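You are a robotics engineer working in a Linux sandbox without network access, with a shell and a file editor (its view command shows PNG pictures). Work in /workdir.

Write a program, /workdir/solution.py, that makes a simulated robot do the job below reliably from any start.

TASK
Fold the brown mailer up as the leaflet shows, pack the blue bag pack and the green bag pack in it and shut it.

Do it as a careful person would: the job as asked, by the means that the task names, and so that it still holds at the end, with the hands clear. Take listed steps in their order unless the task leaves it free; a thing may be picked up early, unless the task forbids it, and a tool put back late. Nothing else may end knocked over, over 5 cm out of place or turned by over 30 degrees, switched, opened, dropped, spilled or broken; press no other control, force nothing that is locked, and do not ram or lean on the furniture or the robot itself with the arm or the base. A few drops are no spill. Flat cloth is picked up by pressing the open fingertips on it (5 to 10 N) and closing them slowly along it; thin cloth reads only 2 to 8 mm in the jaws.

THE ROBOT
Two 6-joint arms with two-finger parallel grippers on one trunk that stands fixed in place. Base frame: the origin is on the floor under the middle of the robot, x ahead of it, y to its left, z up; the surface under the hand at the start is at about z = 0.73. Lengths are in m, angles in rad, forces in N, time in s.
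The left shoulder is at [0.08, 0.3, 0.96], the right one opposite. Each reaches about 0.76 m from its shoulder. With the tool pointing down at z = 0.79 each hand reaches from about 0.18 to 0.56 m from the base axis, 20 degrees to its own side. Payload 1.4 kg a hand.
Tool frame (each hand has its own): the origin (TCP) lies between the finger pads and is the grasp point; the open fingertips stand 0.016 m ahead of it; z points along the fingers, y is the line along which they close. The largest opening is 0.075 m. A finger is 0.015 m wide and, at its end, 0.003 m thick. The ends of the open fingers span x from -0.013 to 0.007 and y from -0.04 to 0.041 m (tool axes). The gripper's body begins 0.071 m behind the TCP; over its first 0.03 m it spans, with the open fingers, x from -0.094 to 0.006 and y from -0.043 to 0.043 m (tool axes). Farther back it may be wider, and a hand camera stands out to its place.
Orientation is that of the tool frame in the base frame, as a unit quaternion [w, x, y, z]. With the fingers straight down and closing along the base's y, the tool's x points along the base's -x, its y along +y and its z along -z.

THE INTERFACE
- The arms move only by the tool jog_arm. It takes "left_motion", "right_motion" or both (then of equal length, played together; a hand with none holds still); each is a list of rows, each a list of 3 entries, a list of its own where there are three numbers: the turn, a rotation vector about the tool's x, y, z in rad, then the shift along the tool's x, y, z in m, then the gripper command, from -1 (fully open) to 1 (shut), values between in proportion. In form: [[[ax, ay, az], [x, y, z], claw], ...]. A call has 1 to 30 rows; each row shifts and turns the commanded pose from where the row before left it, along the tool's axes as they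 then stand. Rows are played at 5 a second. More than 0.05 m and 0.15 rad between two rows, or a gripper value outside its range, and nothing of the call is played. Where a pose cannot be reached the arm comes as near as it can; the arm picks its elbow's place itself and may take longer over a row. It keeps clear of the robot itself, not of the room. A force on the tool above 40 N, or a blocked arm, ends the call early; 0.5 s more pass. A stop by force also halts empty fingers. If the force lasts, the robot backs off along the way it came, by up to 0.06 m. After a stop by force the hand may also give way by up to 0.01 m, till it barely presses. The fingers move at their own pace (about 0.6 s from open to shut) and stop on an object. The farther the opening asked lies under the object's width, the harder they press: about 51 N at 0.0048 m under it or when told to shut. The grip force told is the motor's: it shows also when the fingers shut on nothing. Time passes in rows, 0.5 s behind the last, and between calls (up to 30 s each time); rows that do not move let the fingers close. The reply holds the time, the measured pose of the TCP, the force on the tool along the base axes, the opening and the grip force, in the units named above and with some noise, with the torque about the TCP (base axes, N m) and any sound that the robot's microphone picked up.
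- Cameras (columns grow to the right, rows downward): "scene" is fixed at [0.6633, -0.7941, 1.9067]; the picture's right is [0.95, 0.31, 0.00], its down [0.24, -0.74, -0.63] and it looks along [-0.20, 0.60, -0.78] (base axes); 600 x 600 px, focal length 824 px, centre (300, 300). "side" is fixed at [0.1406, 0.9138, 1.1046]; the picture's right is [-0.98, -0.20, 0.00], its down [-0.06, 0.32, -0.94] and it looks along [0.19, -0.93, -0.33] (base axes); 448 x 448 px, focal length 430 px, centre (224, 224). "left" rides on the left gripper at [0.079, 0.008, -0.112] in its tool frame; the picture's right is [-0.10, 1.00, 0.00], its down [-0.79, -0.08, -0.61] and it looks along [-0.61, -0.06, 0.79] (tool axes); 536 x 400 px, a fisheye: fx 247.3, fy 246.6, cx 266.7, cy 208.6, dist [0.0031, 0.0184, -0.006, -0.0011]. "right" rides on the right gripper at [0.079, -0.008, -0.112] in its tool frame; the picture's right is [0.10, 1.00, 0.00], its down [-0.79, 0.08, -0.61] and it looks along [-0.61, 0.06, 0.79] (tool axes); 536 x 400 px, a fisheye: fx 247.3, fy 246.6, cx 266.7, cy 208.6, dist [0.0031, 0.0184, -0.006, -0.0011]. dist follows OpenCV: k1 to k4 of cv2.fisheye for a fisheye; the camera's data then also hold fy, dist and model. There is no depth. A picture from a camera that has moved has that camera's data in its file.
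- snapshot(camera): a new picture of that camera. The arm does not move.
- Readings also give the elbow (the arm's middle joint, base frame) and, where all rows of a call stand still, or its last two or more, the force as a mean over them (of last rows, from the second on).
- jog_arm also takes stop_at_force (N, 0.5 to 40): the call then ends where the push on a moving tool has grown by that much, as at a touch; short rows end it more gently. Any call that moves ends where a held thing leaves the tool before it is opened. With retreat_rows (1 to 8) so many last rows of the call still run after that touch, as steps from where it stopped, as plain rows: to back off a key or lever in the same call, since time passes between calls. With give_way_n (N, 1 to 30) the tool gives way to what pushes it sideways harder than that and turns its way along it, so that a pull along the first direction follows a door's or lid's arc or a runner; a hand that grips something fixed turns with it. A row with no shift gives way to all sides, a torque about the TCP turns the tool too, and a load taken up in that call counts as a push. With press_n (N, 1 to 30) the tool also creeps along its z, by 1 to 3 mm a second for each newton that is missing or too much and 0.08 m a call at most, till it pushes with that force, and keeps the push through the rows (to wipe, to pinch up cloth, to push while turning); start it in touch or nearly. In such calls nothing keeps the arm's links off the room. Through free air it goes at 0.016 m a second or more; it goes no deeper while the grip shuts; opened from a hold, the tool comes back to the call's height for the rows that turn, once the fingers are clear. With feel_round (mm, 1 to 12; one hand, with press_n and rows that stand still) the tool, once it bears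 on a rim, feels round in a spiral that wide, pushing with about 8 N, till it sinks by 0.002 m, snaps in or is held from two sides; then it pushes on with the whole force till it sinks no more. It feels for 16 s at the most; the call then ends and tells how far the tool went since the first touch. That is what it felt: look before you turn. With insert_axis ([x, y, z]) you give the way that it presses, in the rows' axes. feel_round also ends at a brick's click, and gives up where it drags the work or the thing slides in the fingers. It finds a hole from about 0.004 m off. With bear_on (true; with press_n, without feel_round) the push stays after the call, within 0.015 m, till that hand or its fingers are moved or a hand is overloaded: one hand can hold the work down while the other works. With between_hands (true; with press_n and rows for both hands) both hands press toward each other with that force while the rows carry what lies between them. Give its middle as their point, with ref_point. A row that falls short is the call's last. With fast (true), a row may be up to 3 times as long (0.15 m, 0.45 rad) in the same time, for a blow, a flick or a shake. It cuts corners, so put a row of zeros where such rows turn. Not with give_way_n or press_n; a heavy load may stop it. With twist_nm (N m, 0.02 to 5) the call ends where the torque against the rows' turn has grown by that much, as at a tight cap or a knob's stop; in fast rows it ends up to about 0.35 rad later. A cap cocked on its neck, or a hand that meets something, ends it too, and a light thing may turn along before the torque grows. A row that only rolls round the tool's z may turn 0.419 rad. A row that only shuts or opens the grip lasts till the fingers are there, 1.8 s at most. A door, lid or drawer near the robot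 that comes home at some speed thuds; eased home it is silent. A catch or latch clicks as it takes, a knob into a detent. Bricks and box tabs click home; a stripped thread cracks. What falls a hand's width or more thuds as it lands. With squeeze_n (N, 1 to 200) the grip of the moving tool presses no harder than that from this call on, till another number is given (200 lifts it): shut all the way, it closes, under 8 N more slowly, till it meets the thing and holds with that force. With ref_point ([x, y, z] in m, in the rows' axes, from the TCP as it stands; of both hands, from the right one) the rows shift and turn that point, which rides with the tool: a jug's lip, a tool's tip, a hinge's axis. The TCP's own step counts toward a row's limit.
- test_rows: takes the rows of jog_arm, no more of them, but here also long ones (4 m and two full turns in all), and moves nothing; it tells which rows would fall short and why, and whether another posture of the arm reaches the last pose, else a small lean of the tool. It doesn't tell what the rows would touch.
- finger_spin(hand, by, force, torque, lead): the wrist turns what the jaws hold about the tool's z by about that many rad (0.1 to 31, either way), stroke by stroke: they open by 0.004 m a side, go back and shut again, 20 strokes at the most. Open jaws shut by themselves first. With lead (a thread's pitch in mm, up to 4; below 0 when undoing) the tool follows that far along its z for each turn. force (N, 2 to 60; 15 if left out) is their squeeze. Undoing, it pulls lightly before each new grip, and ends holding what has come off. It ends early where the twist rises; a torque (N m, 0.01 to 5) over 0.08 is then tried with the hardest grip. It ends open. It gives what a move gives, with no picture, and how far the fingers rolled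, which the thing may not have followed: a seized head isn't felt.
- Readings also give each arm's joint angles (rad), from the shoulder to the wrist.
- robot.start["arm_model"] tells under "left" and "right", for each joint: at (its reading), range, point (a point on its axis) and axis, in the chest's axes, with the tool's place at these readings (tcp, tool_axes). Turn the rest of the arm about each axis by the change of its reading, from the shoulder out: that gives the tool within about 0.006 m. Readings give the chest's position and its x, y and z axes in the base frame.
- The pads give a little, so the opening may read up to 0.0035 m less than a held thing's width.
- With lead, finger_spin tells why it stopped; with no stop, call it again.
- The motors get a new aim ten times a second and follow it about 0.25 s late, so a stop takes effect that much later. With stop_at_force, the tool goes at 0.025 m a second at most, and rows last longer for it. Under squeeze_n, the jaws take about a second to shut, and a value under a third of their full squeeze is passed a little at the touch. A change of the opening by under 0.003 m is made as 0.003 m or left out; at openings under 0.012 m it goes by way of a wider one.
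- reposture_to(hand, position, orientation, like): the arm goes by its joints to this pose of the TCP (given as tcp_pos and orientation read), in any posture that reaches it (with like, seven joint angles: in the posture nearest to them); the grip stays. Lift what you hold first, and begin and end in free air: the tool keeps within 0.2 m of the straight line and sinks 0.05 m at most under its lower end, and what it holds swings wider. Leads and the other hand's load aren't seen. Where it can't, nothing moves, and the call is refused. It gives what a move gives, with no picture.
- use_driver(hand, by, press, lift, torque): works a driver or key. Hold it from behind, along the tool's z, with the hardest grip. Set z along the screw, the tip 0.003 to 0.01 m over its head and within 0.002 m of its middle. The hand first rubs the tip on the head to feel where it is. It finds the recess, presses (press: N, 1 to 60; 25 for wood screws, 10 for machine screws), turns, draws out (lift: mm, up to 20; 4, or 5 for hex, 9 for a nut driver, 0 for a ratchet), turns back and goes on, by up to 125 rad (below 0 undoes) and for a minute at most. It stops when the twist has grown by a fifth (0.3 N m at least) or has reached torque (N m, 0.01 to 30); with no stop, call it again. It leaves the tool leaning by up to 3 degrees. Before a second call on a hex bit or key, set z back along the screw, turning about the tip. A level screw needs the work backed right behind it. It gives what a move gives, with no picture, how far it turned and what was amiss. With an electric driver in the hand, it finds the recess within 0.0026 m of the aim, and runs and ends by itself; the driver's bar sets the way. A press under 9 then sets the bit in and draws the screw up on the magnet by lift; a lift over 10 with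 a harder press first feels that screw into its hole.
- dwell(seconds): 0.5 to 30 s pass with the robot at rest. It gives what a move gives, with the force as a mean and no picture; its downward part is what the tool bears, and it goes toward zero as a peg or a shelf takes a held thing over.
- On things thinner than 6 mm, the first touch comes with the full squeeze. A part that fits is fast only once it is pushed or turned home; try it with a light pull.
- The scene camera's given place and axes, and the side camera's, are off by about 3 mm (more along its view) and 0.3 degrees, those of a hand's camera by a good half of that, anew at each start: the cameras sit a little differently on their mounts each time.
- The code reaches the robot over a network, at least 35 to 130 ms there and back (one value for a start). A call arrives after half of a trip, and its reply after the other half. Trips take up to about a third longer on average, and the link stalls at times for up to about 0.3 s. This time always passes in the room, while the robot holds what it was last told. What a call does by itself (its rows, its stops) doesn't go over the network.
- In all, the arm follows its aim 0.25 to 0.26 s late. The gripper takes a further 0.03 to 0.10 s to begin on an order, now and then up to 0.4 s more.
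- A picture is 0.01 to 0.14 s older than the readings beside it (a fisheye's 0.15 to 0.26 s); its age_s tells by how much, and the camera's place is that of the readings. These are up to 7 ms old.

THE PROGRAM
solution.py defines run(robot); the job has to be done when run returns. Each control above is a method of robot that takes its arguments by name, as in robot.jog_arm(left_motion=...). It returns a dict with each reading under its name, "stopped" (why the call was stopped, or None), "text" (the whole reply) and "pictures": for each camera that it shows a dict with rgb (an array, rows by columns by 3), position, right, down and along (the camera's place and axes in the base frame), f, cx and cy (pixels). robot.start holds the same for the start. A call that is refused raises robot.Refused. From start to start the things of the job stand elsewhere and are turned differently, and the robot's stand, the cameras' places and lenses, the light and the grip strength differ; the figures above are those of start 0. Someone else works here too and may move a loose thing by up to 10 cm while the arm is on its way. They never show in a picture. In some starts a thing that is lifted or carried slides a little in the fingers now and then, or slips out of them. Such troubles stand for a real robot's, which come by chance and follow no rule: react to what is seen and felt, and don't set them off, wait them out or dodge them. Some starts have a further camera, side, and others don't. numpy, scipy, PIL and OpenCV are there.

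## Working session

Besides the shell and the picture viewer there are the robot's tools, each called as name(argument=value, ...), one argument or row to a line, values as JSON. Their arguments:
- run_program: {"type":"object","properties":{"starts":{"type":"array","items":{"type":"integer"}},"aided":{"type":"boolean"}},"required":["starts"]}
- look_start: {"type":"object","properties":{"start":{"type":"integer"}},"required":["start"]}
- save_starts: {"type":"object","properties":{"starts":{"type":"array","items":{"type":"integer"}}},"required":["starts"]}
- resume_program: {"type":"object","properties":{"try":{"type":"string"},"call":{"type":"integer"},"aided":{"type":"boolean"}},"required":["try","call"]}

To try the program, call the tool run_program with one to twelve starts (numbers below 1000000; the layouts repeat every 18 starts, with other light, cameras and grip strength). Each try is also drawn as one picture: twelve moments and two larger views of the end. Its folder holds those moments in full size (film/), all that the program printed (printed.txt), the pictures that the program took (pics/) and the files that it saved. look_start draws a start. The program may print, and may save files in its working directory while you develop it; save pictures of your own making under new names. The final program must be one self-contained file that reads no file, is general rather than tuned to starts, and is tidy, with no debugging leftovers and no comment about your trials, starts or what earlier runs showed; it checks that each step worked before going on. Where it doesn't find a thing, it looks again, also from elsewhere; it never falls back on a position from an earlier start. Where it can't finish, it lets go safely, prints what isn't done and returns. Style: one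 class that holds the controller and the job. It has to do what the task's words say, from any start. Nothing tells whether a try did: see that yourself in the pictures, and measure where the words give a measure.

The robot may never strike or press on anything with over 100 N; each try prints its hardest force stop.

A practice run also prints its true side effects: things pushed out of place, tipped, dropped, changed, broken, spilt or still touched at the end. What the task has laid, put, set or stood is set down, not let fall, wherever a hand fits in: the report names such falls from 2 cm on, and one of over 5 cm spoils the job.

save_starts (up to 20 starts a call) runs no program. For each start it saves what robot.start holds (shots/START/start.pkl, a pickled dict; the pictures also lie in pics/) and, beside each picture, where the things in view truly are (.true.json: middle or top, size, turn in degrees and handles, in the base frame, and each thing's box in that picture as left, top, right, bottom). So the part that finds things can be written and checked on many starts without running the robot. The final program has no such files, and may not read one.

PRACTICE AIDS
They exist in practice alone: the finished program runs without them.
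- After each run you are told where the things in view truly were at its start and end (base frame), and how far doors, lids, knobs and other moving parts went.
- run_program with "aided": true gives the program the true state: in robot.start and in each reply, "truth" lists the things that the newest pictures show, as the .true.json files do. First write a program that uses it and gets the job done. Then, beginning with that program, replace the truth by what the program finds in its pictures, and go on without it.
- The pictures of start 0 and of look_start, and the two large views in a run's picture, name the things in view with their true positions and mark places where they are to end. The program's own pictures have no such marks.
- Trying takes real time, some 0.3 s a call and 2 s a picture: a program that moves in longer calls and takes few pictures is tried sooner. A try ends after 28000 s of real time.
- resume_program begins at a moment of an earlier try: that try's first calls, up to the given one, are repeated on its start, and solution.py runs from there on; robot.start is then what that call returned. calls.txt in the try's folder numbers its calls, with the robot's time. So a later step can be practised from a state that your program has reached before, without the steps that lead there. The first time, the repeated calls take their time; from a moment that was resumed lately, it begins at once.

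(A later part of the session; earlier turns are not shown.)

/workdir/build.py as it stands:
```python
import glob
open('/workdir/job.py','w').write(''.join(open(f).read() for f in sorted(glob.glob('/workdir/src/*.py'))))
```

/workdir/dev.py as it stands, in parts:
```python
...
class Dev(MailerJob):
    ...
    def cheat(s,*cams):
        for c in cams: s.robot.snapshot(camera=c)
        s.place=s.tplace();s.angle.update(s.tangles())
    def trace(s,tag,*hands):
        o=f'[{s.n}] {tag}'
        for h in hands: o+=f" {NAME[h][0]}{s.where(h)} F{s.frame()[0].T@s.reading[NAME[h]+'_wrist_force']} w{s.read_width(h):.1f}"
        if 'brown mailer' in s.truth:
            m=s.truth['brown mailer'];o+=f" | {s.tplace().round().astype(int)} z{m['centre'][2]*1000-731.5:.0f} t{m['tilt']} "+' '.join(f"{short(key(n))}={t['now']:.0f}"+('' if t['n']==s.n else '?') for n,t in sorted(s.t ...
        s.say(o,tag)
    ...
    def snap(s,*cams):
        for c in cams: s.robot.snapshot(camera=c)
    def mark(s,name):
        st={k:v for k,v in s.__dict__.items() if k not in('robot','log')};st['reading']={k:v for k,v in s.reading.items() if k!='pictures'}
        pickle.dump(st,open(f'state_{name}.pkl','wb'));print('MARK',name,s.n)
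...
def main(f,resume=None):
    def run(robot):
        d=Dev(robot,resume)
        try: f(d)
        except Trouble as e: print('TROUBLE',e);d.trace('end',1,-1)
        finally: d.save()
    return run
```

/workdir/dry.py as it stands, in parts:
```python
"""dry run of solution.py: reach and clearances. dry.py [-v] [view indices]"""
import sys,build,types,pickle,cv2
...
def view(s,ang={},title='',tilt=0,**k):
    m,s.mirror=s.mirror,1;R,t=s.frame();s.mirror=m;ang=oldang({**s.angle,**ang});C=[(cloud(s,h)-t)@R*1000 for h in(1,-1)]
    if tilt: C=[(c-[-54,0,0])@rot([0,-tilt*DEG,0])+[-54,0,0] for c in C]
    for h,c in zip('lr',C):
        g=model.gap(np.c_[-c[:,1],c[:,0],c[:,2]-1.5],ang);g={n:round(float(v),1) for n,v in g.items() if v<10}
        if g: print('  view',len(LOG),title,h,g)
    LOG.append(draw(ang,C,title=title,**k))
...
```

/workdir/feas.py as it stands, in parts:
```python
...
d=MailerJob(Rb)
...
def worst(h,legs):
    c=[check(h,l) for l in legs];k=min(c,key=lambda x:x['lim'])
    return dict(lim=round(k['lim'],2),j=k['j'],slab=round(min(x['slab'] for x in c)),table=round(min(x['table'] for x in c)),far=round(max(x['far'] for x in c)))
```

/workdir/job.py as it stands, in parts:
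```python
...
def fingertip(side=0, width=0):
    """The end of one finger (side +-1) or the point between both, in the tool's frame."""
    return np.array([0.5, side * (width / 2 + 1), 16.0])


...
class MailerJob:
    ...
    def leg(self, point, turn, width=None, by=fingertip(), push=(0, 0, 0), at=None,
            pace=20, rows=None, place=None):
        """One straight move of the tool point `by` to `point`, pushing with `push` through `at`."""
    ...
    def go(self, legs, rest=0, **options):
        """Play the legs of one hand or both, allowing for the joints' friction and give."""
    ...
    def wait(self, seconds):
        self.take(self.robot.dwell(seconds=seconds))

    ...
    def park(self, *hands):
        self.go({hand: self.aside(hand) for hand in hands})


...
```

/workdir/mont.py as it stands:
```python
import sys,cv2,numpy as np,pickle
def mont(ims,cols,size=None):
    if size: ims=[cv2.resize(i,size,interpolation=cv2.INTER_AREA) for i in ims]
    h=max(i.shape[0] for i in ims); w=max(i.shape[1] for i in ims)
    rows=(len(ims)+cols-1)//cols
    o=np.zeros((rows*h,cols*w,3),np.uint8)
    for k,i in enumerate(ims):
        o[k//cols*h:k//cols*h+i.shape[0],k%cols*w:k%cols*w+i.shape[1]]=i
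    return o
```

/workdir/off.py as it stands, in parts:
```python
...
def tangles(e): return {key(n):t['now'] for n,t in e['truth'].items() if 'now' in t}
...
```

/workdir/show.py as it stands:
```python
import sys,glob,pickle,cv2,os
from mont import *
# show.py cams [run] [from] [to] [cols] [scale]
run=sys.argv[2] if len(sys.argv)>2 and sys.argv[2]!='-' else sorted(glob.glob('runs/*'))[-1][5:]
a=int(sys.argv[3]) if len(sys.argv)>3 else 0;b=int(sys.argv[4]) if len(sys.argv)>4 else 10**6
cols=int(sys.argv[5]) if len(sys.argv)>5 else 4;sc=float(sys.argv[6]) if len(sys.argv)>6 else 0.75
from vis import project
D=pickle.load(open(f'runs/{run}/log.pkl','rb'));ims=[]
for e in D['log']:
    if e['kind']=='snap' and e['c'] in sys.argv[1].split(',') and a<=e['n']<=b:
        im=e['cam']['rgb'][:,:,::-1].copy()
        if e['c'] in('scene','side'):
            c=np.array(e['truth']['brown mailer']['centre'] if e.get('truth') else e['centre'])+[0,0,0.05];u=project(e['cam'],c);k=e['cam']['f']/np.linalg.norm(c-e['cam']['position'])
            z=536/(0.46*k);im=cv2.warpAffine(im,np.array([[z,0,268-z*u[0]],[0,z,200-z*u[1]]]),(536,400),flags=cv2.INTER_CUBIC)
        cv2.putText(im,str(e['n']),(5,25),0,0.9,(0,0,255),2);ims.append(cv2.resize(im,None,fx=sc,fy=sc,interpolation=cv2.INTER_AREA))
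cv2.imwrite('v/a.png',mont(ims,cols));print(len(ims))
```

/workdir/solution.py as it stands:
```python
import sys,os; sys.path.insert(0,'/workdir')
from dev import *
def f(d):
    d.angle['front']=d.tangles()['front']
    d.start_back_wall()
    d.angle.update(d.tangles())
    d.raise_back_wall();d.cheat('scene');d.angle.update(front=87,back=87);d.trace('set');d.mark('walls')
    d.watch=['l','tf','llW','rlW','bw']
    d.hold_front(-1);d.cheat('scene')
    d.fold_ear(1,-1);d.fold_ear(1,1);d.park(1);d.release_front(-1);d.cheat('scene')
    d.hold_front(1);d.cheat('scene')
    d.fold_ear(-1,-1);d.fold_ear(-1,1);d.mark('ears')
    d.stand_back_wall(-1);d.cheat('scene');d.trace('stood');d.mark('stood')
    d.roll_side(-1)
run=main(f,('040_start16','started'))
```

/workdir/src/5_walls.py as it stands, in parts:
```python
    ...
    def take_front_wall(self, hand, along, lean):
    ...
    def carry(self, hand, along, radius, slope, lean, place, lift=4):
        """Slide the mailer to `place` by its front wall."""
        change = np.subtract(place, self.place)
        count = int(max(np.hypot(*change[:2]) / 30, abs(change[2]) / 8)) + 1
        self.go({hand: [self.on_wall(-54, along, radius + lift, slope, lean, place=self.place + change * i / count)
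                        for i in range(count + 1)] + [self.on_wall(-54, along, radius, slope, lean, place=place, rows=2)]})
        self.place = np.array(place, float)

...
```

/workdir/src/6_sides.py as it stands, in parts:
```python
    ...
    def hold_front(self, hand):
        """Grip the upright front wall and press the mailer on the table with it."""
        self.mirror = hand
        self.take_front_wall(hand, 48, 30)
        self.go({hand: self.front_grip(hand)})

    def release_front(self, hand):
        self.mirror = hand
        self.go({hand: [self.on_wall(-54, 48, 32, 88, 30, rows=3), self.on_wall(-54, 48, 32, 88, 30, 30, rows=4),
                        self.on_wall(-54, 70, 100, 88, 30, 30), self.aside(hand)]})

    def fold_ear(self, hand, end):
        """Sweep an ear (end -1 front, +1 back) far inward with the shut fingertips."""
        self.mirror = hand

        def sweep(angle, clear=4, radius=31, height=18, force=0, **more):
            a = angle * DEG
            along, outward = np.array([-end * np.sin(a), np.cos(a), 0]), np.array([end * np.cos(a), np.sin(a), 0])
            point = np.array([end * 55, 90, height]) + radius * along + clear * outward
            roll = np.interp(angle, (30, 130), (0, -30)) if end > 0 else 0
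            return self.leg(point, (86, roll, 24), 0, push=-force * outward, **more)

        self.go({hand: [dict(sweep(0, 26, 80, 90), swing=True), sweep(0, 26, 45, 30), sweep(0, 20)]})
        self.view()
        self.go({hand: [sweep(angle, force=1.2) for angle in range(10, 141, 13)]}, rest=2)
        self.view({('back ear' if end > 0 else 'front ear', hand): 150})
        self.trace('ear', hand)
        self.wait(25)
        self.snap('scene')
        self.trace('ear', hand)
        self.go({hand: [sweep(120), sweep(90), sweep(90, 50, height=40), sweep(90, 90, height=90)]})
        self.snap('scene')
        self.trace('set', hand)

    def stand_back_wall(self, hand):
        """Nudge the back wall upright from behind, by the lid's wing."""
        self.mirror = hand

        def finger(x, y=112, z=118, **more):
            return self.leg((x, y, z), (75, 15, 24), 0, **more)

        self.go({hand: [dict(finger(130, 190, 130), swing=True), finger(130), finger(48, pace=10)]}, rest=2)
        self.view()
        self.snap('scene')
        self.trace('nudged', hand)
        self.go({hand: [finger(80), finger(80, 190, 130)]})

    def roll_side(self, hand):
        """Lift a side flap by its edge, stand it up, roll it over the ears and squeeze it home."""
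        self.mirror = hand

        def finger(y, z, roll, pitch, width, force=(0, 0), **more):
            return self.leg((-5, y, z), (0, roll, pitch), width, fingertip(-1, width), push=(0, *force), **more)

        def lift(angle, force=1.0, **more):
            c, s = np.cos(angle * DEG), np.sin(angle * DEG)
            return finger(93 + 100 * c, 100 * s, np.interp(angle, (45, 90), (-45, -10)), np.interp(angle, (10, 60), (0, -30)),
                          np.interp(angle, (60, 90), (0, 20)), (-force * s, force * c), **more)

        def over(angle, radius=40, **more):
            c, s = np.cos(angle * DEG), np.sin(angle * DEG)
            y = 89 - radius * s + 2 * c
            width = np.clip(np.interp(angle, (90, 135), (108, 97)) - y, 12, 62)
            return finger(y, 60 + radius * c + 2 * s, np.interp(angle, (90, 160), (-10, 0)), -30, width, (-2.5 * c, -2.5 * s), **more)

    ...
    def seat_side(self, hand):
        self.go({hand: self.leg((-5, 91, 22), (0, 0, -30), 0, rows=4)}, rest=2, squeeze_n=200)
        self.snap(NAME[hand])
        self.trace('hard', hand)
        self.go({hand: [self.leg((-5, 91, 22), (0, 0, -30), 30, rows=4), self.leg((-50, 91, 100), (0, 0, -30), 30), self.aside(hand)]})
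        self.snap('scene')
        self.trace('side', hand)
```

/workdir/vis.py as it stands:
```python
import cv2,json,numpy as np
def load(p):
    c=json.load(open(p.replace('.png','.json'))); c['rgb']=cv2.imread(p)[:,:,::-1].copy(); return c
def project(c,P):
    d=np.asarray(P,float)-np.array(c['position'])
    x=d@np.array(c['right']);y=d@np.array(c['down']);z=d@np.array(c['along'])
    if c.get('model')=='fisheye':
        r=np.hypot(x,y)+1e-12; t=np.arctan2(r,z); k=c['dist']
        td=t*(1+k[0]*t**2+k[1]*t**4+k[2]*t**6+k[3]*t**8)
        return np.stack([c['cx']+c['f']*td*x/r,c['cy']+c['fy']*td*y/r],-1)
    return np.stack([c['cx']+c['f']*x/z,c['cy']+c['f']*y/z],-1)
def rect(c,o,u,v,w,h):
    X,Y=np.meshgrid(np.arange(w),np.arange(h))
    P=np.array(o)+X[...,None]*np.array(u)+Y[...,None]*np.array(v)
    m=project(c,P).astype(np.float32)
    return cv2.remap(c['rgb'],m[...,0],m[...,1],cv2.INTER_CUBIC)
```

```bash
cd /workdir && cat > s1.py <<'E'
from feas import *
for depth in(400,435,465):
  for roll in(-55,-65):
    for pitch in(0,-15,-25):
        d.place=np.array([depth,0,0.]);d.mirror=1
        print(depth,roll,pitch,worst(1,[d.leg(p,(0,roll,pitch),0) for p in((85,130,70),(90,72,42),(56,72,42))]))
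E
python s1.py
```

```text
400 -55 0 {'lim': np.float64(0.57), 'j': 5, 'slab': 199, 'table': 54, 'far': 585}
400 -55 -15 {'lim': np.float64(0.64), 'j': 5, 'slab': 164, 'table': 52, 'far': 546}
400 -55 -25 {'lim': np.float64(0.73), 'j': 5, 'slab': 146, 'table': 49, 'far': 529}
400 -65 0 {'lim': np.float64(0.4), 'j': 5, 'slab': 199, 'table': 39, 'far': 593}
400 -65 -15 {'lim': np.float64(0.47), 'j': 5, 'slab': 165, 'table': 37, 'far': 551}
400 -65 -25 {'lim': np.float64(0.58), 'j': 5, 'slab': 147, 'table': 35, 'far': 534}
435 -55 0 {'lim': np.float64(0.57), 'j': 5, 'slab': 234, 'table': 55, 'far': 621}
435 -55 -15 {'lim': np.float64(0.64), 'j': 5, 'slab': 199, 'table': 52, 'far': 581}
435 -55 -25 {'lim': np.float64(0.73), 'j': 5, 'slab': 181, 'table': 49, 'far': 564}
435 -65 0 {'lim': np.float64(0.4), 'j': 5, 'slab': 231, 'table': 39, 'far': 629}
435 -65 -15 {'lim': np.float64(0.47), 'j': 5, 'slab': 200, 'table': 37, 'far': 586}
435 -65 -25 {'lim': np.float64(0.58), 'j': 5, 'slab': 181, 'table': 35, 'far': 569}
465 -55 0 {'lim': np.float64(0.3), 'j': 4, 'slab': 222, 'table': 55, 'far': 651}
465 -55 -15 {'lim': np.float64(0.63), 'j': 5, 'slab': 229, 'table': 52, 'far': 611}
465 -55 -25 {'lim': np.float64(0.72), 'j': 5, 'slab': 211, 'table': 49, 'far': 594}
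465 -65 0 {'lim': np.float64(0.13), 'j': 3, 'slab': 215, 'table': 39, 'far': 660}
465 -65 -15 {'lim': np.float64(0.47), 'j': 5, 'slab': 229, 'table': 37, 'far': 616}
465 -65 -25 {'lim': np.float64(0.57), 'j': 5, 'slab': 211, 'table': 35, 'far': 599}
```

```bash
cd /workdir && python - <<'E'
s=open('src/6_sides.py').read()
a=s.index("    def stand_back_wall");b=s.index("    def roll_side")
s=s[:a]+'''    def stand_back_wall(self, hand):
        """Nudge the back wall upright from behind, reaching in under the lid's wing."""
        self.mirror = hand

        def finger(x, out=0, **more):
            return self.leg((x, 74 + out, 36 + out / 2), (0, -62, -15), 0, **more)

        self.go({hand: [dict(finger(70, 110), swing=True), finger(88, 40), finger(88), finger(57, pace=6)]}, rest=2)
        self.view()
        self.snap('scene')
        self.trace('nudged', hand)
        self.go({hand: [finger(75), finger(65, 110)]})

'''+s[b:]
s=s.replace("self.leg((-5, y, z), (0, roll, pitch)","self.leg((-10, y, z), (0, roll, pitch)").replace("(10, 60), (0, -30))","(10, 60), (0, -36))").replace("(-10, 0)), -30, width","(-10, 0)), -36, width")
s=s.replace("(-5, 91, 22), (0, 0, -30)","(-10, 91, 22), (0, 0, -36)").replace("(-50, 91, 100), (0, 0, -30)","(-60, 91, 100), (0, 0, -36)")
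open('src/6_sides.py','w').write(s)
s=open('solution.py').read()
s=s.replace("    d.angle.update(d.tangles())\n","    d.angle.update(d.tangles())\n    if d.DRY: d.angle['back']=40\n")
open('solution.py','w').write(s)
E
python dry.py 1 2 3 2>&1 | tail -40 | grep -v view
```

```text
  call 105 (32): lim 0.43 l 4 1; hands 80 1; slab 146 32; body 47 27; tips 1 28; far -589;
  call 110 (20): lim 0.4 l 4 20; hands 80 1; slab 137 20; body 47 1; tips 1 1; far -589;
  call 119 (25): lim -0.02 l 3 25; hands 80 1; slab 166 1; body 35 2; tips 28 1; far -674;
  call 130 (14): lim 0.26 l 6 12; hands 39 12; slab 192 1; body 52 1; tips 16 1; far -549; card 9 llW l 12;
  call 133 (13): lim 0.44 l 4 8; hands 80 1; slab 245 13; body 52 13; tips 16 13; far -652; card 6 l l 13;
  call 134 (21): lim 0.31 l 6 19; hands 31 19; slab 183 18; body 26 19; tips 14 11; far -636; card 3 llW l 8;
  call 147 (14): lim 0.39 r 4 8; hands 80 1; slab 245 14; body 52 14; tips 16 14; far -651; card 6 l r 14;
  call 148 (21): lim 0.34 r 6 18; hands 31 19; slab 192 18; body 27 19; tips 16 1; far -635; card 0 rlW r 9;
  call 151 (30): lim 0.48 r 5 13; hands 80 1; slab 225 28; body 34 21; tips 35 21; far -646; card -1 bw r 26;
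  call 152 (9): lim 0.48 r 5 9; hands 80 1; slab 232 1; body 34 2; tips 35 2; far -630; card -1 bw r 1;
  call 159 (5): lim 1.01 r 3 1; hands 24 1; slab 108 1; body 79 5; tips 31 5; far -505; card 19 rlW r 3;
```

resume_program(
  try="040_start16",
  call=101,
  aided=true,
)

```text
start 16: the program ran to its end; ended at 541 s after 59 calls; force stops 0; side effects: order box front is still touched; picture: runs/041_start16/film.png
truly, at the start (base frame, m): brown mailer middle [0.508, -0.143, 0.731], turned 29.0 degrees; blue bag pack middle [0.609, 0.276, 0.738], turned 138.0 degrees; brown mailer inside top [0.506, -0.139, 0.733], turned 29.0 degrees; green bag pack middle [0.58, -0.358, 0.738], turned -87.0 degrees; brown mailer left inner wall middle [0.344, -0.235, 0.731], turned to -0.0 degrees (shut 90.0, open 0.0); brown mailer left front ear middle [0.449, -0.27, 0.731], turned to -0.0 degrees (shut 90.0, open 0.0); brown mailer left wall top middle [0.372, -0.219, 0.731], turned to -0.0 degrees (shut 90.0, open 0.0); brown mailer left outer wall middle [0.401, -0.203, 0.731], turned to -0.0 degrees (shut 90.0, open 0.0)
truly, at the end (base frame, m): brown mailer middle [0.471, 0.0, 0.732], turned -83.0 degrees; blue bag pack middle [0.424, 0.476, 0.738], turned -179.0 degrees; brown mailer inside top [0.475, 0.001, 0.733], turned -83.0 degrees; green bag pack middle [0.439, -0.468, 0.738], turned 179.0 degrees; brown mailer left front ear middle [0.429, 0.084, 0.761], turned to 91.7 degrees (shut 90.0, open 0.0); brown mailer front wall middle [0.416, -0.007, 0.761], turned to 87.3 degrees (shut 90.0, open 0.0); brown mailer left outer wall middle [0.456, 0.122, 0.732], turned to 0.3 degrees (shut 90.0, open 0.0); brown mailer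 left back ear middle [0.497, 0.097, 0.764], turned to 81.9 degrees (shut 90.0, open 0.0); brown mailer right inner wall middle [0.495, -0.187, 0.733], turned to 0.5 degrees (shut 90.0, open 0.0); brown mailer right wall top middle [0.491, -0.155, 0.732], turned to 0.5 degrees (shut 90.0, open 0.0); brown mailer left wall top middle [0.452, 0.155, 0.732], turned to 0.7 degrees (shut 90.0, open 0.0); brown mailer right front ear middle [0.451, -0.092, 0.761], turned to 93.7 degrees (shut 90.0, open 0.0); brown mailer right outer wall middle [0.487, -0.122, 0.732], turned to 0.5 degrees (shut 90.0, open 0.0); brown mailer back wall middle [0.532, 0.008, 0.76], turned to 76.9 degrees (shut 90.0, open 0.0); brown mailer right lid wing middle [0.563, -0.093, 0.841], turned to 1.2 degrees (shut 90.0, open 0.0); brown mailer right back ear middle [0.548, -0.105, 0.758], turned to -6.3 degrees (shut 90.0, open 0.0)
truly, parts that move: brown mailer left inner wall turns from 90 (shut) to 0 (open) degrees: -0 at the start, -0 to -0 on the way, 0 at the end; brown mailer left front ear turns from 90 (shut) to 0 (open) degrees: -0 at the start, -20.5 to 153.2 on the way, 91.7 at the end; brown mailer left wall top turns from 90 (shut) to 0 (open) degrees: -0 at the start, -0 to 0.7 on the way, 0.7 at the end; brown mailer left outer wall turns from 90 (shut) to 0 (open) degrees: -0 at the start, -1.7 to 11.1 on the way, 0.3 at the end; brown mailer left back ear turns from 90 (shut) to 0 (open) degrees: 0 at the start, -13.7 to 137.6 on the way, 81.9 at the end; brown mailer front wall turns from 90 (shut) to 0 (open) degrees: 0 at the start, 0 to 145.4 on the way, 87.3 at the end; brown mailer tuck flap turns from 90 (shut) to 0 (open) degrees: -0 at the start, -0 to -0 on the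 way, 0 at the end; brown mailer left lid wing turns from 90 (shut) to 0 (open) degrees: 0 at the start, -4.9 to 1.2 on the way, -1.3 at the end
MARK front 117
MARK back 128
MARK walls 130
REACH right 12 24 [0.1 1.4 0.2 1.6 1.2 1.4]
TROUBLE reach
```

```bash
cd /workdir; cat runs/041*/full.txt; python show.py scene - 105 170 4 0.7
```

```text
[103] taken r[-71.3 -24.1  27. ] F[-1.3  3.6  1.1] w2.5 | [464 -27  93] z0 t0 front=48
[106] pressed r[-74.8 -28.1  28.7] F[-0.6  1.2  1.2] w2.5 l[ 74.3 -17.4   0.4] F[ 2.4  1.2 19.4] w0.0 | [468 -71 105] z0 t0 front=50
[107] swung r[ 59.5 -24.3 142.1] F[-4.3  6.6 -1.9] w2.5 l[ 74.6 -18.2   0.1] F[ 1.6  0.4 19.1] w0.0 | [456 -20 106] z54 t89 back=89 front=7
[108] swung r[ 59.1 -24.3 142. ] F[-4.6  5.  -1.3] w2.5 l[ 74.8 -18.3  -0.3] F[ 2.3  1.3 19. ] w0.0 | [456 -20 106] z54 t89 back=89 front=7
[112] down r[-75.4 -25.1  28.6] F[1.3 4.3 2.3] w2.5 | [467 -70 105] z0 t1 back=40 front=49
[113] over r[-15.4 -26.5  20.5] F[-4.3  7.1 12.4] w2.7 | [469 -60 106] z2 t1 back=41 front=142 Lfe=-6 Rfe=-6
[117] carried r[-52.9 -20.3  35.4] F[-4.8 -1.8  4.9] w2.5 | [462 -98  43] z0 t0 back=40 front=87 Lfe=-9 Rfe=-9
[118] ear r[-54.9 -21.3  35.9] F[-4.1 -0.2  4.5] w2.5 l[ 78.5 124.   25.3] F[-0.2  5.7  3.9] w2.0 | [ 462 -100   43] z0 t0 back=39 front=87 Lfe=-9 Rfe=-9
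[122] slid l[ 60.5 119.4  38.1] F[-0.2 -0.5  2.5] w2.0 | [ 468 -137    7] z2 t1 back=72 front=86 Lbe=-6 Lfe=-9 Lw=-4 Rfe=-9?
[124] over l[ 19.6 113.2  21.6] F[ 0.3 -0.6 12.9] w2.7 | [ 468 -138    3] z18 t11 back=143 front=103 Lbe=-13 Lfe=-17 Lw=-5 Lo=11 Rbe=-13 Rfe=-9?
[126] over l[ 18.6 112.9  21.7] F[ 0.7  0.2 11.6] w2.7 | [ 469 -138    4] z18 t11 back=144 front=104 Lbe=-14 Lfe=-17 Lw=-4 Lo=11 Rbe=-17 Rfe=-9?
[128] back l[ 59.2 120.7  41.7] F[-1.6 -0.3 -0.4] w2.0 | [476  -4   5] z6 t3 back=90 front=87 Lbe=-4 Lfe=-9 Lo=3 Rbe=-6 Rfe=-9?
[129] done | [475  -3   4] z-0 t0 back=90? front=87? Lfe=-9 Rbe=-6 Rfe=-9
[130] set | [475  -3   4] z-0 t0 back=90? front=87? Lfe=-9 Rbe=-6 Rfe=-9
[132] taken r[-57.5  47.9  36.6] F[1.9 0.6 1.6] w2.5 | [470   0   6] z-0 t0 back=83 front=87 Lfe=-9 Rbe=-6 Rfe=-9
[136] ear l[-34.7  71.6  18.4] F[ 5.7 -0.3 -3.1] w0.0 | [470   0   6] z0 t0 back=83 front=90 Lfe=151 Rbe=-6 Rfe=-9
[138] ear l[-36.8  71.1  18.8] F[ 4.1  0.1 -3.3] w0.0 | [470   0   6] z0 t0 back=83 front=90 Lfe=153 Rbe=-6 Rfe=-9
[140] set l[-19.  181.9  93.5] F[-1.2 -0.5 -2.9] w0.0 | [470   0   6] z0 t0 back=83 front=90 Lfe=92 Rbe=-6 Rfe=-9
[142] ear l[31.1 70.5 19.6] F[-3.2  2.8  2.6] w0.0 | [470   0   6] z-0 t0 back=77 front=91 Lbe=134 Lfe=92 Rbe=-6? Rfe=-9
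[144] ear l[33.5 68.  20.7] F[-2.9  1.9  2.2] w0.0 | [470   0   6] z-0 t0 back=77 front=91 Lbe=138 Lfe=92 Rbe=-6? Rfe=-9
[146] set l[ 27.  183.8  95.6] F[-0.2  0.2 -2. ] w0.0 | [470   0   6] z0 t0 back=77 front=91 Lbe=82 Lfe=92 Rbe=-6 Rfe=-9
[152] taken l[-49.4  49.2  34.7] F[-2.7  3.4  3.8] w2.5 | [472   0   7] z0 t0 back=77 front=90 Lbe=82 Lfe=92 Rbe=-6 Rfe=-9
[156] ear r[-33.7  67.4  17.9] F[ 5.8  0.6 -3.1] w0.0 | [472   0   7] z0 t0 back=77 front=88 Lbe=82 Lfe=92 Rbe=-6 Rfe=154
[158] ear r[-36.1  65.5  18.6] F[ 3.9  1.  -2.3] w0.0 | [471   0   7] z0 t0 back=77 front=87 Lbe=82 Lfe=92 Rbe=-6 Rfe=156
[160] set r[-17.4 178.9  93.8] F[-0.1 -0.3 -2.5] w0.0 | [471   0   7] z0 t0 back=77 front=87 Lbe=82 Lfe=92 Rbe=-6 Rfe=94
[160] end l[-56.1 -52.3  33.6] F[1.1 1.8 9.3] w2.5 r[-17.4 178.9  93.8] F[-0.1 -0.3 -2.5] w0.0 | [471   0   7] z0 t0 back=77 front=87 Lbe=82 Lfe=92 Rbe=-6 Rfe=94
14
```

View /workdir/v/a.png

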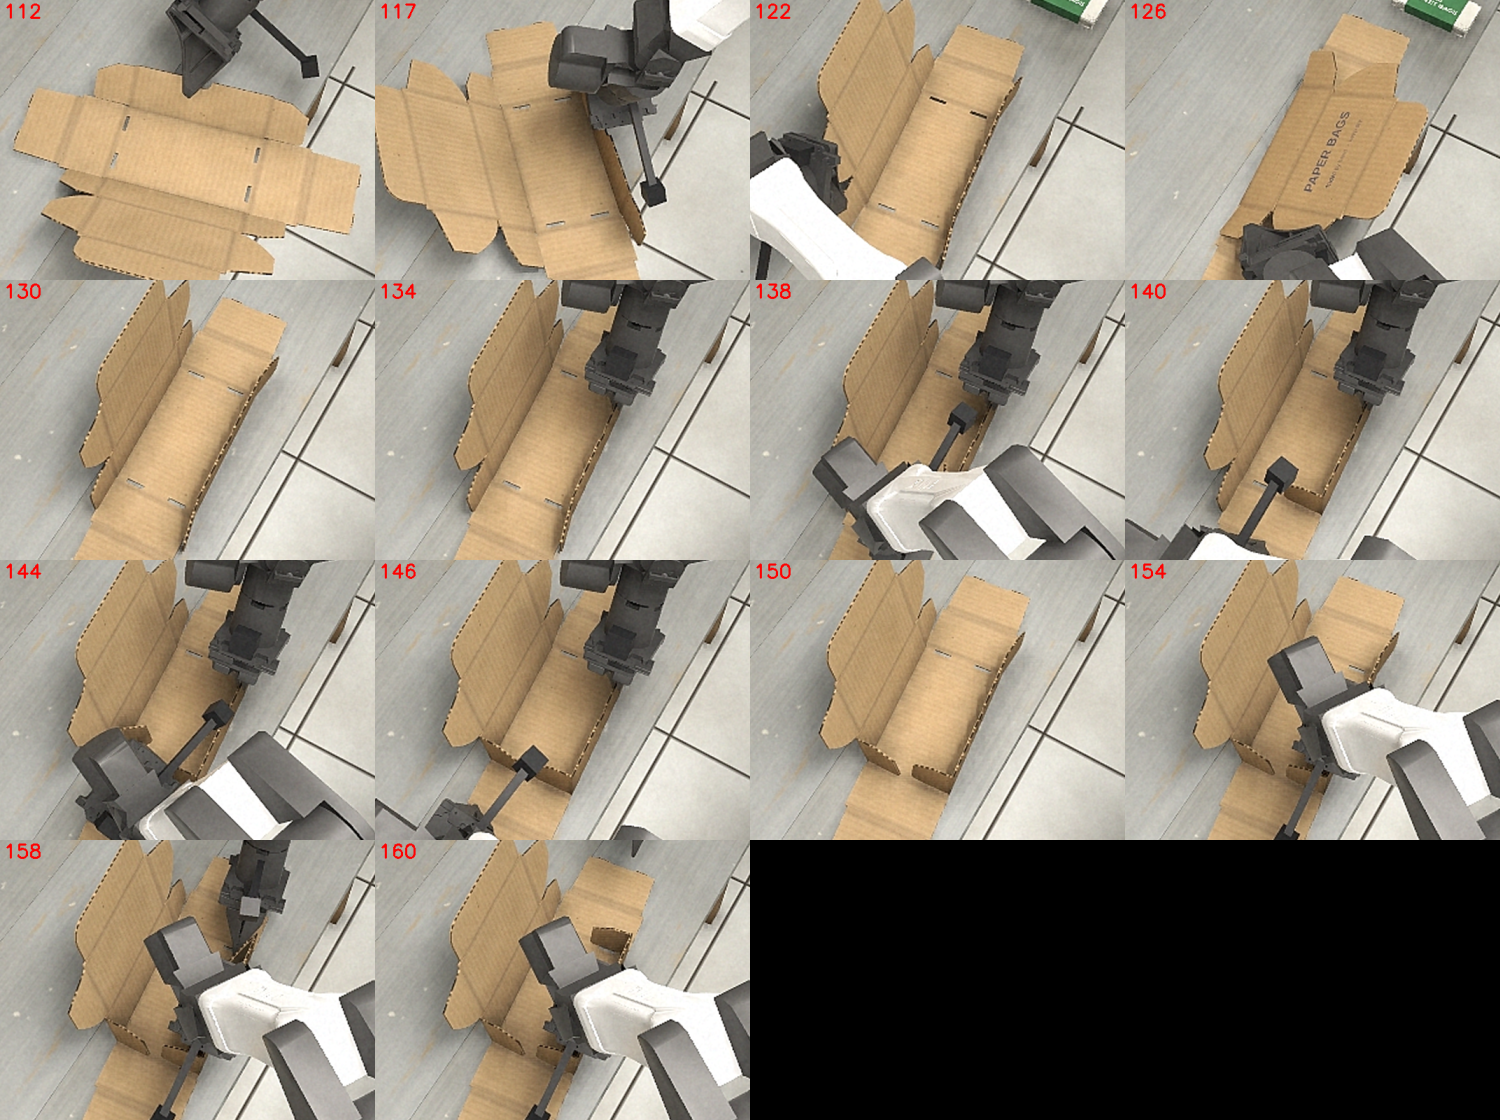

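```bash
cd /workdir && python - <<'E'
s=open('src/6_sides.py').read()
s=s.replace("""        self.take_front_wall(hand, 48, 30)
""","""        self.take_front_wall(hand, 48, 30)
        self.carry(hand, 48, 32, 90, 30, (self.depth - 25, 0, 0), lift=2)
""")
s=s.replace("for angle in range(10, 141, 13)]","for angle in np.linspace(10, 142 + 6 * end, 11)]")
s=s.replace("        self.wait(25)\n        self.snap('scene')\n        self.trace('ear', hand)\n","        self.wait(25)\n")
open('src/6_sides.py','w').write(s)
E
cat > solution.py <<'E'
import sys,os; sys.path.insert(0,'/workdir')
from dev import *
def f(d):
    d.watch=['l','tf','llW','rlW','bw']
    d.hold_front(-1);d.cheat('scene')
    d.fold_ear(1,-1);d.fold_ear(1,1);d.park(1);d.release_front(-1);d.cheat('scene')
    d.hold_front(1);d.cheat('scene')
    d.fold_ear(-1,-1);d.fold_ear(-1,1);d.mark('ears')
    d.stand_back_wall(-1);d.cheat('scene');d.trace('stood');d.mark('stood')
    d.roll_side(-1)
run=main(f,('041_start16','walls'))
E
python dry.py 1 2 3 2>&1 | tail -40 | grep -v view
```

```text
  call 136 (14): lim 0.25 l 6 12; hands 41 12; slab 167 1; body 52 1; tips 16 1; far -525; card 9 llW l 12;
  call 139 (12): lim 0.44 l 6 12; hands 80 1; slab 225 1; body 52 12; tips 16 12; far -627; card 6 l l 12;
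  call 140 (20): lim 0.29 l 6 18; hands 28 18; slab 157 17; body 26 17; tips 14 11; far -611; card 3 llW l 8;
  call 154 (13): lim 0.47 r 6 13; hands 80 1; slab 227 1; body 52 13; tips 16 13; far -626; card 6 l r 13;
  call 155 (20): lim 0.31 r 6 18; hands 28 18; slab 164 17; body 27 17; tips 16 1; far -610; card 1 rlW r 8;
  call 158 (30): lim 0.48 r 5 13; hands 80 1; slab 199 28; body 34 21; tips 35 21; far -621; card -1 bw r 26;
  call 159 (9): lim 0.48 r 5 9; hands 80 1; slab 209 1; body 34 2; tips 35 2; far -605; card -1 bw r 1;
  call 166 (5): lim 0.91 r 3 1; hands 24 1; slab 84 1; body 79 5; tips 31 5; far -480; card 19 rlW r 3;
```

resume_program(
  try="041_start16",
  call=130,
  aided=true,
)

```text
start 16: the program ran to its end; ended at 615 s after 57 calls; force stops 0; side effects: order box front is still touched; picture: runs/042_start16/film.png
truly, at the start (base frame, m): brown mailer middle [0.508, -0.143, 0.731], turned 29.0 degrees; blue bag pack middle [0.609, 0.276, 0.738], turned 138.0 degrees; brown mailer inside top [0.506, -0.139, 0.733], turned 29.0 degrees; green bag pack middle [0.58, -0.358, 0.738], turned -87.0 degrees; brown mailer left inner wall middle [0.344, -0.235, 0.731], turned to -0.0 degrees (shut 90.0, open 0.0); brown mailer left front ear middle [0.449, -0.27, 0.731], turned to -0.0 degrees (shut 90.0, open 0.0); brown mailer left wall top middle [0.372, -0.219, 0.731], turned to -0.0 degrees (shut 90.0, open 0.0); brown mailer left outer wall middle [0.401, -0.203, 0.731], turned to -0.0 degrees (shut 90.0, open 0.0)
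truly, at the end (base frame, m): brown mailer middle [0.444, 0.002, 0.732], turned -90.0 degrees; blue bag pack middle [0.424, 0.476, 0.738], turned -179.0 degrees; brown mailer inside top [0.448, 0.002, 0.733], turned -90.0 degrees; green bag pack middle [0.439, -0.468, 0.738], turned 179.0 degrees; brown mailer left front ear middle [0.413, 0.092, 0.76], turned to 89.3 degrees (shut 90.0, open 0.0); brown mailer front wall middle [0.39, 0.002, 0.761], turned to 89.9 degrees (shut 90.0, open 0.0); brown mailer left back ear middle [0.477, 0.094, 0.762], turned to 85.0 degrees (shut 90.0, open 0.0); brown mailer left outer wall middle [0.443, 0.125, 0.732], turned to 0.7 degrees (shut 90.0, open 0.0); brown mailer left wall top middle [0.443, 0.158, 0.732], turned to 0.7 degrees (shut 90.0, open 0.0); brown mailer back wall middle [0.502, 0.003, 0.761], turned to 83.2 degrees (shut 90.0, open 0.0); brown mailer left lid wing middle [0.512, 0.106, 0.843], turned to -1.3 degrees (shut 90.0, open 0.0); brown mailer left inner wall middle [0.443, 0.19, 0.733], turned to 0.0 degrees (shut 90.0, open 0.0); brown mailer lid middle [0.512, 0.003, 0.842], turned to -0.6 degrees (shut 90.0, open 0.0); brown mailer right front ear middle [0.414, -0.089, 0.76], turned to 87.9 degrees (shut 90.0, open 0.0); brown mailer right back ear middle [0.478, -0.088, 0.762], turned to 88.6 degrees (shut 90.0, open 0.0); brown mailer right inner wall middle [0.445, -0.106, 0.802], turned to 39.2 degrees (shut 90.0, open 0.0)
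truly, parts that move: brown mailer left inner wall turns from 90 (shut) to 0 (open) degrees: -0 at the start, -0 to -0 on the way, 0 at the end; brown mailer left front ear turns from 90 (shut) to 0 (open) degrees: -0 at the start, -20.5 to 149.6 on the way, 89.3 at the end; brown mailer left wall top turns from 90 (shut) to 0 (open) degrees: -0 at the start, -0 to 0.7 on the way, 0.7 at the end; brown mailer left outer wall turns from 90 (shut) to 0 (open) degrees: -0 at the start, -1.7 to 11.1 on the way, 0.7 at the end; brown mailer right front ear turns from 90 (shut) to 0 (open) degrees: 0 at the start, -20.5 to 147.2 on the way, 87.9 at the end; brown mailer front wall turns from 90 (shut) to 0 (open) degrees: 47.9 at the start, 7.2 to 145.4 on the way, 89.9 at the end; brown mailer right outer wall turns from 90 (shut) to 0 (open) degrees: 0.5 at the start, 0 to 90.4 on the way, 89.6 at the end; brown mailer right wall top turns from 90 (shut) to 0 (open) degrees: -0 at the start, -0 to 94.1 on the way, 85.2 at the end
MARK ears 164
MARK stood 168
MARK rolled 183
```

```bash
cd /workdir; cat runs/042*/full.txt | tail -22; python show.py scene,right - 165 190 4 0.7
```

```text
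[132] taken r[-56.9  47.7  37.8] F[3.4 0.1 5.1] w2.7 | [471   0   6] z0 t0 back=83 front=87 Lfe=-9 Rbe=-6 Rfe=-9
[137] ear l[-33.9  71.6  17.2] F[ 4.9  0.4 -2.8] w0.0 | [436   5   2] z0 t0 back=80 front=90 Lfe=147 Rbe=-6 Rfe=-9
[140] set l[-24.4 186.2  93.2] F[-0.7 -1.1 -3.1] w0.0 | [436   5   2] z0 t0 back=80 front=89 Lfe=90 Rbe=-6 Rfe=-9
[142] ear l[33.9 68.7 16. ] F[-3.5  1.9  2.6] w0.0 | [436   5   2] z0 t0 back=78 front=89 Lbe=140 Lfe=90 Rbe=-6? Rfe=-9
[145] set l[ 26.1 182.1  93.9] F[ 0.8 -0.2 -2.5] w0.0 | [436   5   2] z0 t0 back=77 front=89 Lbe=85 Lfe=89 Rbe=-6 Rfe=-9
[151] taken l[-52.4  49.9  34.5] F[-3.7  3.8  2.8] w2.5 | [434   5   3] z0 t0 back=77 front=88 Lbe=85 Lfe=89 Rbe=-6 Rfe=-9
[156] ear r[-31.4  70.6  17.2] F[ 5.2 -0.3 -2.2] w0.0 | [444   0   1] z0 t0 back=77 front=89 Lbe=85 Lfe=89 Rbe=-6 Rfe=144
[159] set r[-16.7 185.6  91.7] F[-0.3 -0.6 -2.6] w0.0 | [444   0   0] z0 t0 back=77 front=89 Lbe=85 Lfe=89 Rbe=-6 Rfe=88
[161] ear r[34.9 61.  20.3] F[-3.2  2.1  2.1] w0.0 | [443   0   0] z0 t0 back=77 front=89 Lbe=85 Lfe=89 Rbe=148 Rfe=88
[164] set r[ 32.  184.3  97.9] F[-0.5 -0.6 -1.7] w0.0 | [443   0   0] z0 t0 back=77 front=89 Lbe=85 Lfe=89 Rbe=90 Rfe=88
[166] nudged r[62.7 74.  41.9] F[ 6.   1.8 -3.7] w0.0 | [443   1   0] z2 t3 back=92 front=92 Lbe=85 Lfe=89 Rbe=90 Rfe=88 Rw=-4
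[168] stood | [444   1   0] z0 t0 back=85 front=89 Lbe=85 Lfe=89 Rbe=90 Rfe=88?
[170] tipped r[-16.4 242.5  11.8] F[0.2 1.4 1.5] w0.0 | [443   2   0] z14 t8 back=85 front=89 Lbe=85 Lfe=89 Lo=8 Rbe=90? Rfe=88?
[173] under r[-13.1 189.6  23.8] F[ 4.6  2.2 -3.2] w0.0 | [444   2   0] z0 t0 back=84 front=90 Lbe=85 Lfe=89 Rbe=90 Rfe=88 Ri=8 Ro=15 Rt=8
[175] lift r[-16.6 144.9  85.8] F[ 3.6  1.5 -2. ] w0.0 | [444   2   0] z0 t0 back=84 front=90 Lbe=85 Lfe=89 Rbe=90 Rfe=88 Ri=6 Ro=54 Rt=6
[177] up r[-8.6 84.6 98. ] F[-3.7  4.7  1.4] w30.7 | [444   2   0] z-0 t0 back=84? front=90 Lbe=85 Lfe=89 Rbe=90 Rfe=90 Ri=13 Ro=90 Rt=21
[179] over r[-10.2  74.1  63.1] F[1.5 0.2 3.4] w58.7 | [444   2   0] z0 t0 back=84 front=90 Lbe=85 Lfe=89 Rbe=90 Rfe=89 Ri=12 Ro=89 Rt=80
[181] over r[-9.7 74.5 37.2] F[-2.6  1.7  2.9] w44.7 | [444   2   0] z0 t0 back=85 front=90 Lbe=85 Lfe=89 Rbe=89 Rfe=89 Ri=39 Ro=88 Rt=91
[183] over r[-7.1 83.2 33.1] F[-7.  -1.5 15.7] w18.8 | [444   2   0] z-0 t0 back=85 front=90 Lbe=85 Lfe=89 Rbe=89 Rfe=89 Ri=68 Ro=89 Rt=94
[185] hard r[-6.9 85.1 33.7] F[ 1.5 -0.5  3.3] w16.5 | [444   2   0] z0 t0 back=85 front=90 Lbe=85 Lfe=89 Rbe=90 Rfe=90 Ri=80 Ro=90 Rt=85
[187] side r[-138.   401.   192.3] F[-0.9  0.3 -2.5] w29.5 | [444   2   0] z0 t0 back=83 front=90 Lbe=85 Lfe=89 Rbe=89 Rfe=88 Ri=39 Ro=90? Rt=85?
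11
```

View /workdir/v/a.png

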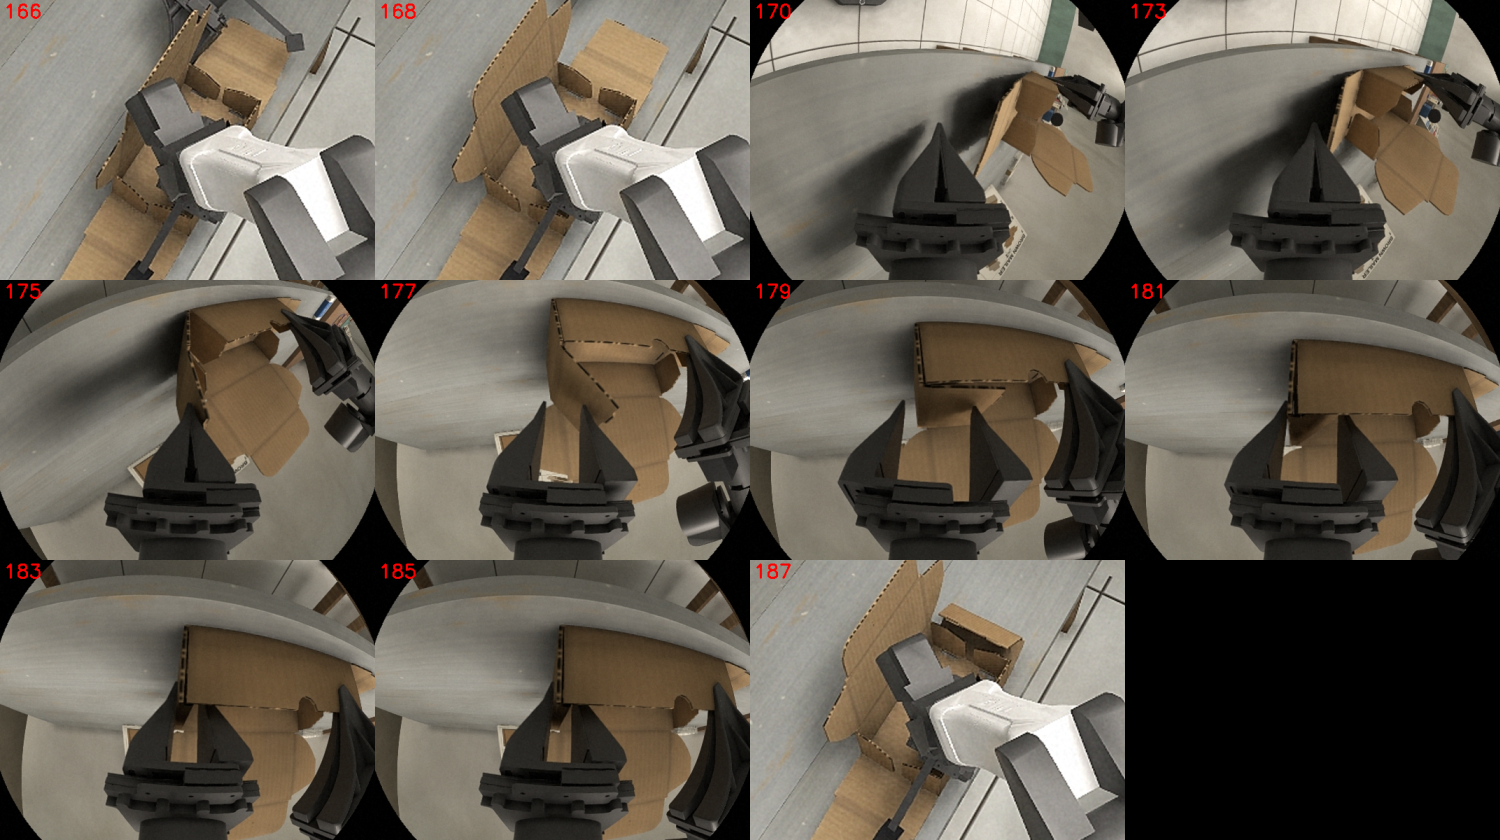

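```bash
cd /workdir
cat > solution.py <<'E'
import sys,os; sys.path.insert(0,'/workdir')
from dev import *
def f(d):
    h=-1;d.mirror=h
    def L(y,z,w,push=(0,0,0),**k): return d.leg((-10,y,z),(0,0,-36),w,fingertip(1,max(w,10)),push=push,**k)
    d.go({h:[L(96,28,38,rows=4),L(96,12,38,rows=6)]},rest=3);d.snap('right');d.trace('low',h)
    d.go({h:[L(96,12,30,rows=3),L(96,12,24,rows=3)]},rest=2);d.snap('right');d.trace('low',h)
    d.go({h:[L(96,14,0,rows=5)]},rest=3);d.snap('right');d.trace('shut',h)
    d.go({h:[L(96,14,30,rows=5)]},rest=3);d.snap('right','scene');d.trace('open',h)
run=main(f,('042_start16','rolled'))
E
```

```text
(no output)
```

resume_program(
  try="042_start16",
  call=183,
  aided=true,
)

```text
start 16: the program ran to its end; ended at 619 s after 9 calls; force stops 0; side effects: order box front is still touched; order box right side is still touched; order box right inner is still touched; picture: runs/043_start16/film.png
truly, at the start (base frame, m): brown mailer middle [0.508, -0.143, 0.731], turned 29.0 degrees; blue bag pack middle [0.609, 0.276, 0.738], turned 138.0 degrees; brown mailer inside top [0.506, -0.139, 0.733], turned 29.0 degrees; green bag pack middle [0.58, -0.358, 0.738], turned -87.0 degrees; brown mailer left inner wall middle [0.344, -0.235, 0.731], turned to -0.0 degrees (shut 90.0, open 0.0); brown mailer left front ear middle [0.449, -0.27, 0.731], turned to -0.0 degrees (shut 90.0, open 0.0); brown mailer left wall top middle [0.372, -0.219, 0.731], turned to -0.0 degrees (shut 90.0, open 0.0); brown mailer left outer wall middle [0.401, -0.203, 0.731], turned to -0.0 degrees (shut 90.0, open 0.0)
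truly, at the end (base frame, m): brown mailer middle [0.444, 0.003, 0.732], turned -89.0 degrees; blue bag pack middle [0.424, 0.476, 0.738], turned -179.0 degrees; green bag pack middle [0.439, -0.468, 0.738], turned 179.0 degrees; brown mailer right front ear middle [0.415, -0.088, 0.76], turned to 89.4 degrees (shut 90.0, open 0.0); brown mailer right inner wall middle [0.446, -0.074, 0.766], turned to 85.9 degrees (shut 90.0, open 0.0); brown mailer right outer wall middle [0.446, -0.091, 0.761], turned to 88.3 degrees (shut 90.0, open 0.0); brown mailer right wall top middle [0.446, -0.089, 0.792], turned to 72.9 degrees (shut 90.0, open 0.0); brown mailer left front ear middle [0.413, 0.093, 0.76], turned to 89.3 degrees (shut 90.0, open 0.0); brown mailer right back ear middle [0.479, -0.087, 0.762], turned to 89.2 degrees (shut 90.0, open 0.0); brown mailer front wall middle [0.39, 0.002, 0.761], turned to 89.8 degrees (shut 90.0, open 0.0); brown mailer left back ear middle [0.476, 0.095, 0.762], turned to 85.0 degrees (shut 90.0, open 0.0); brown mailer left outer wall middle [0.443, 0.126, 0.732], turned to 0.8 degrees (shut 90.0, open 0.0); brown mailer back wall middle [0.501, 0.004, 0.761], turned to 84.6 degrees (shut 90.0, open 0.0); brown mailer right lid wing middle [0.511, -0.1, 0.843], turned to -0.8 degrees (shut 90.0, open 0.0); brown mailer left wall top middle [0.442, 0.159, 0.732], turned to 0.7 degrees (shut 90.0, open 0.0); brown mailer lid middle [0.51, 0.004, 0.842], turned to -0.8 degrees (shut 90.0, open 0.0)
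truly, parts that move: brown mailer left inner wall turns from 90 (shut) to 0 (open) degrees: -0 at the start, -0 to -0 on the way, 0 at the end; brown mailer left front ear turns from 90 (shut) to 0 (open) degrees: -0 at the start, -9.1 to 149.6 on the way, 89.3 at the end; brown mailer left wall top turns from 90 (shut) to 0 (open) degrees: -0 at the start, -0 to 0.7 on the way, 0.7 at the end; brown mailer left outer wall turns from 90 (shut) to 0 (open) degrees: -0 at the start, -0 to 8.5 on the way, 0.8 at the end; brown mailer right inner wall turns from 90 (shut) to 0 (open) degrees: 0.5 at the start, 0.4 to 111.1 on the way, 85.9 at the end; brown mailer right front ear turns from 90 (shut) to 0 (open) degrees: -8.9 at the start, -8.9 to 147.2 on the way, 89.4 at the end; brown mailer right wall top turns from 90 (shut) to 0 (open) degrees: 0.5 at the start, 0.5 to 94.1 on the way, 72.9 at the end; brown mailer left lid wing turns from 90 (shut) to 0 (open) degrees: -1.4 at the start, -1.4 to -1.3 on the way, -1.3 at the end
```

```bash
cd /workdir && cat runs/043*/full.txt | tail -22; python show.py scene,right - 165 200 3 0.9
```

```text
[185] low r[-8.3 72.8 17. ] F[-1.3  1.8  4.5] w37.8 | [444   2   0] z-0 t0 back=85 front=90 Lbe=85 Lfe=89 Rbe=90 Rfe=90 Ri=56 Ro=90 Rt=94
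[187] low r[-4.9 81.7 17.1] F[ 3.3 -2.1  1.1] w24.5 | [444   3   1] z0 t0 back=85 front=90 Lbe=85 Lfe=89 Rbe=89 Rfe=89 Ri=86 Ro=89 Rt=77
[189] shut r[-5.4 87.5 17.8] F[ 3.1 -3.8 -3.1] w8.4 | [444   3   1] z0 t0 back=85 front=90 Lbe=85 Lfe=89 Rbe=90 Rfe=90 Ri=111 Ro=90 Rt=69
[192] open r[-7.6 78.4 16.3] F[-2.3  3.2  2.2] w29.5 | [444   3   1] z0 t0 back=85 front=90 Lbe=85 Lfe=89 Rbe=89 Rfe=89 Ri=86 Ro=88 Rt=73
5
```

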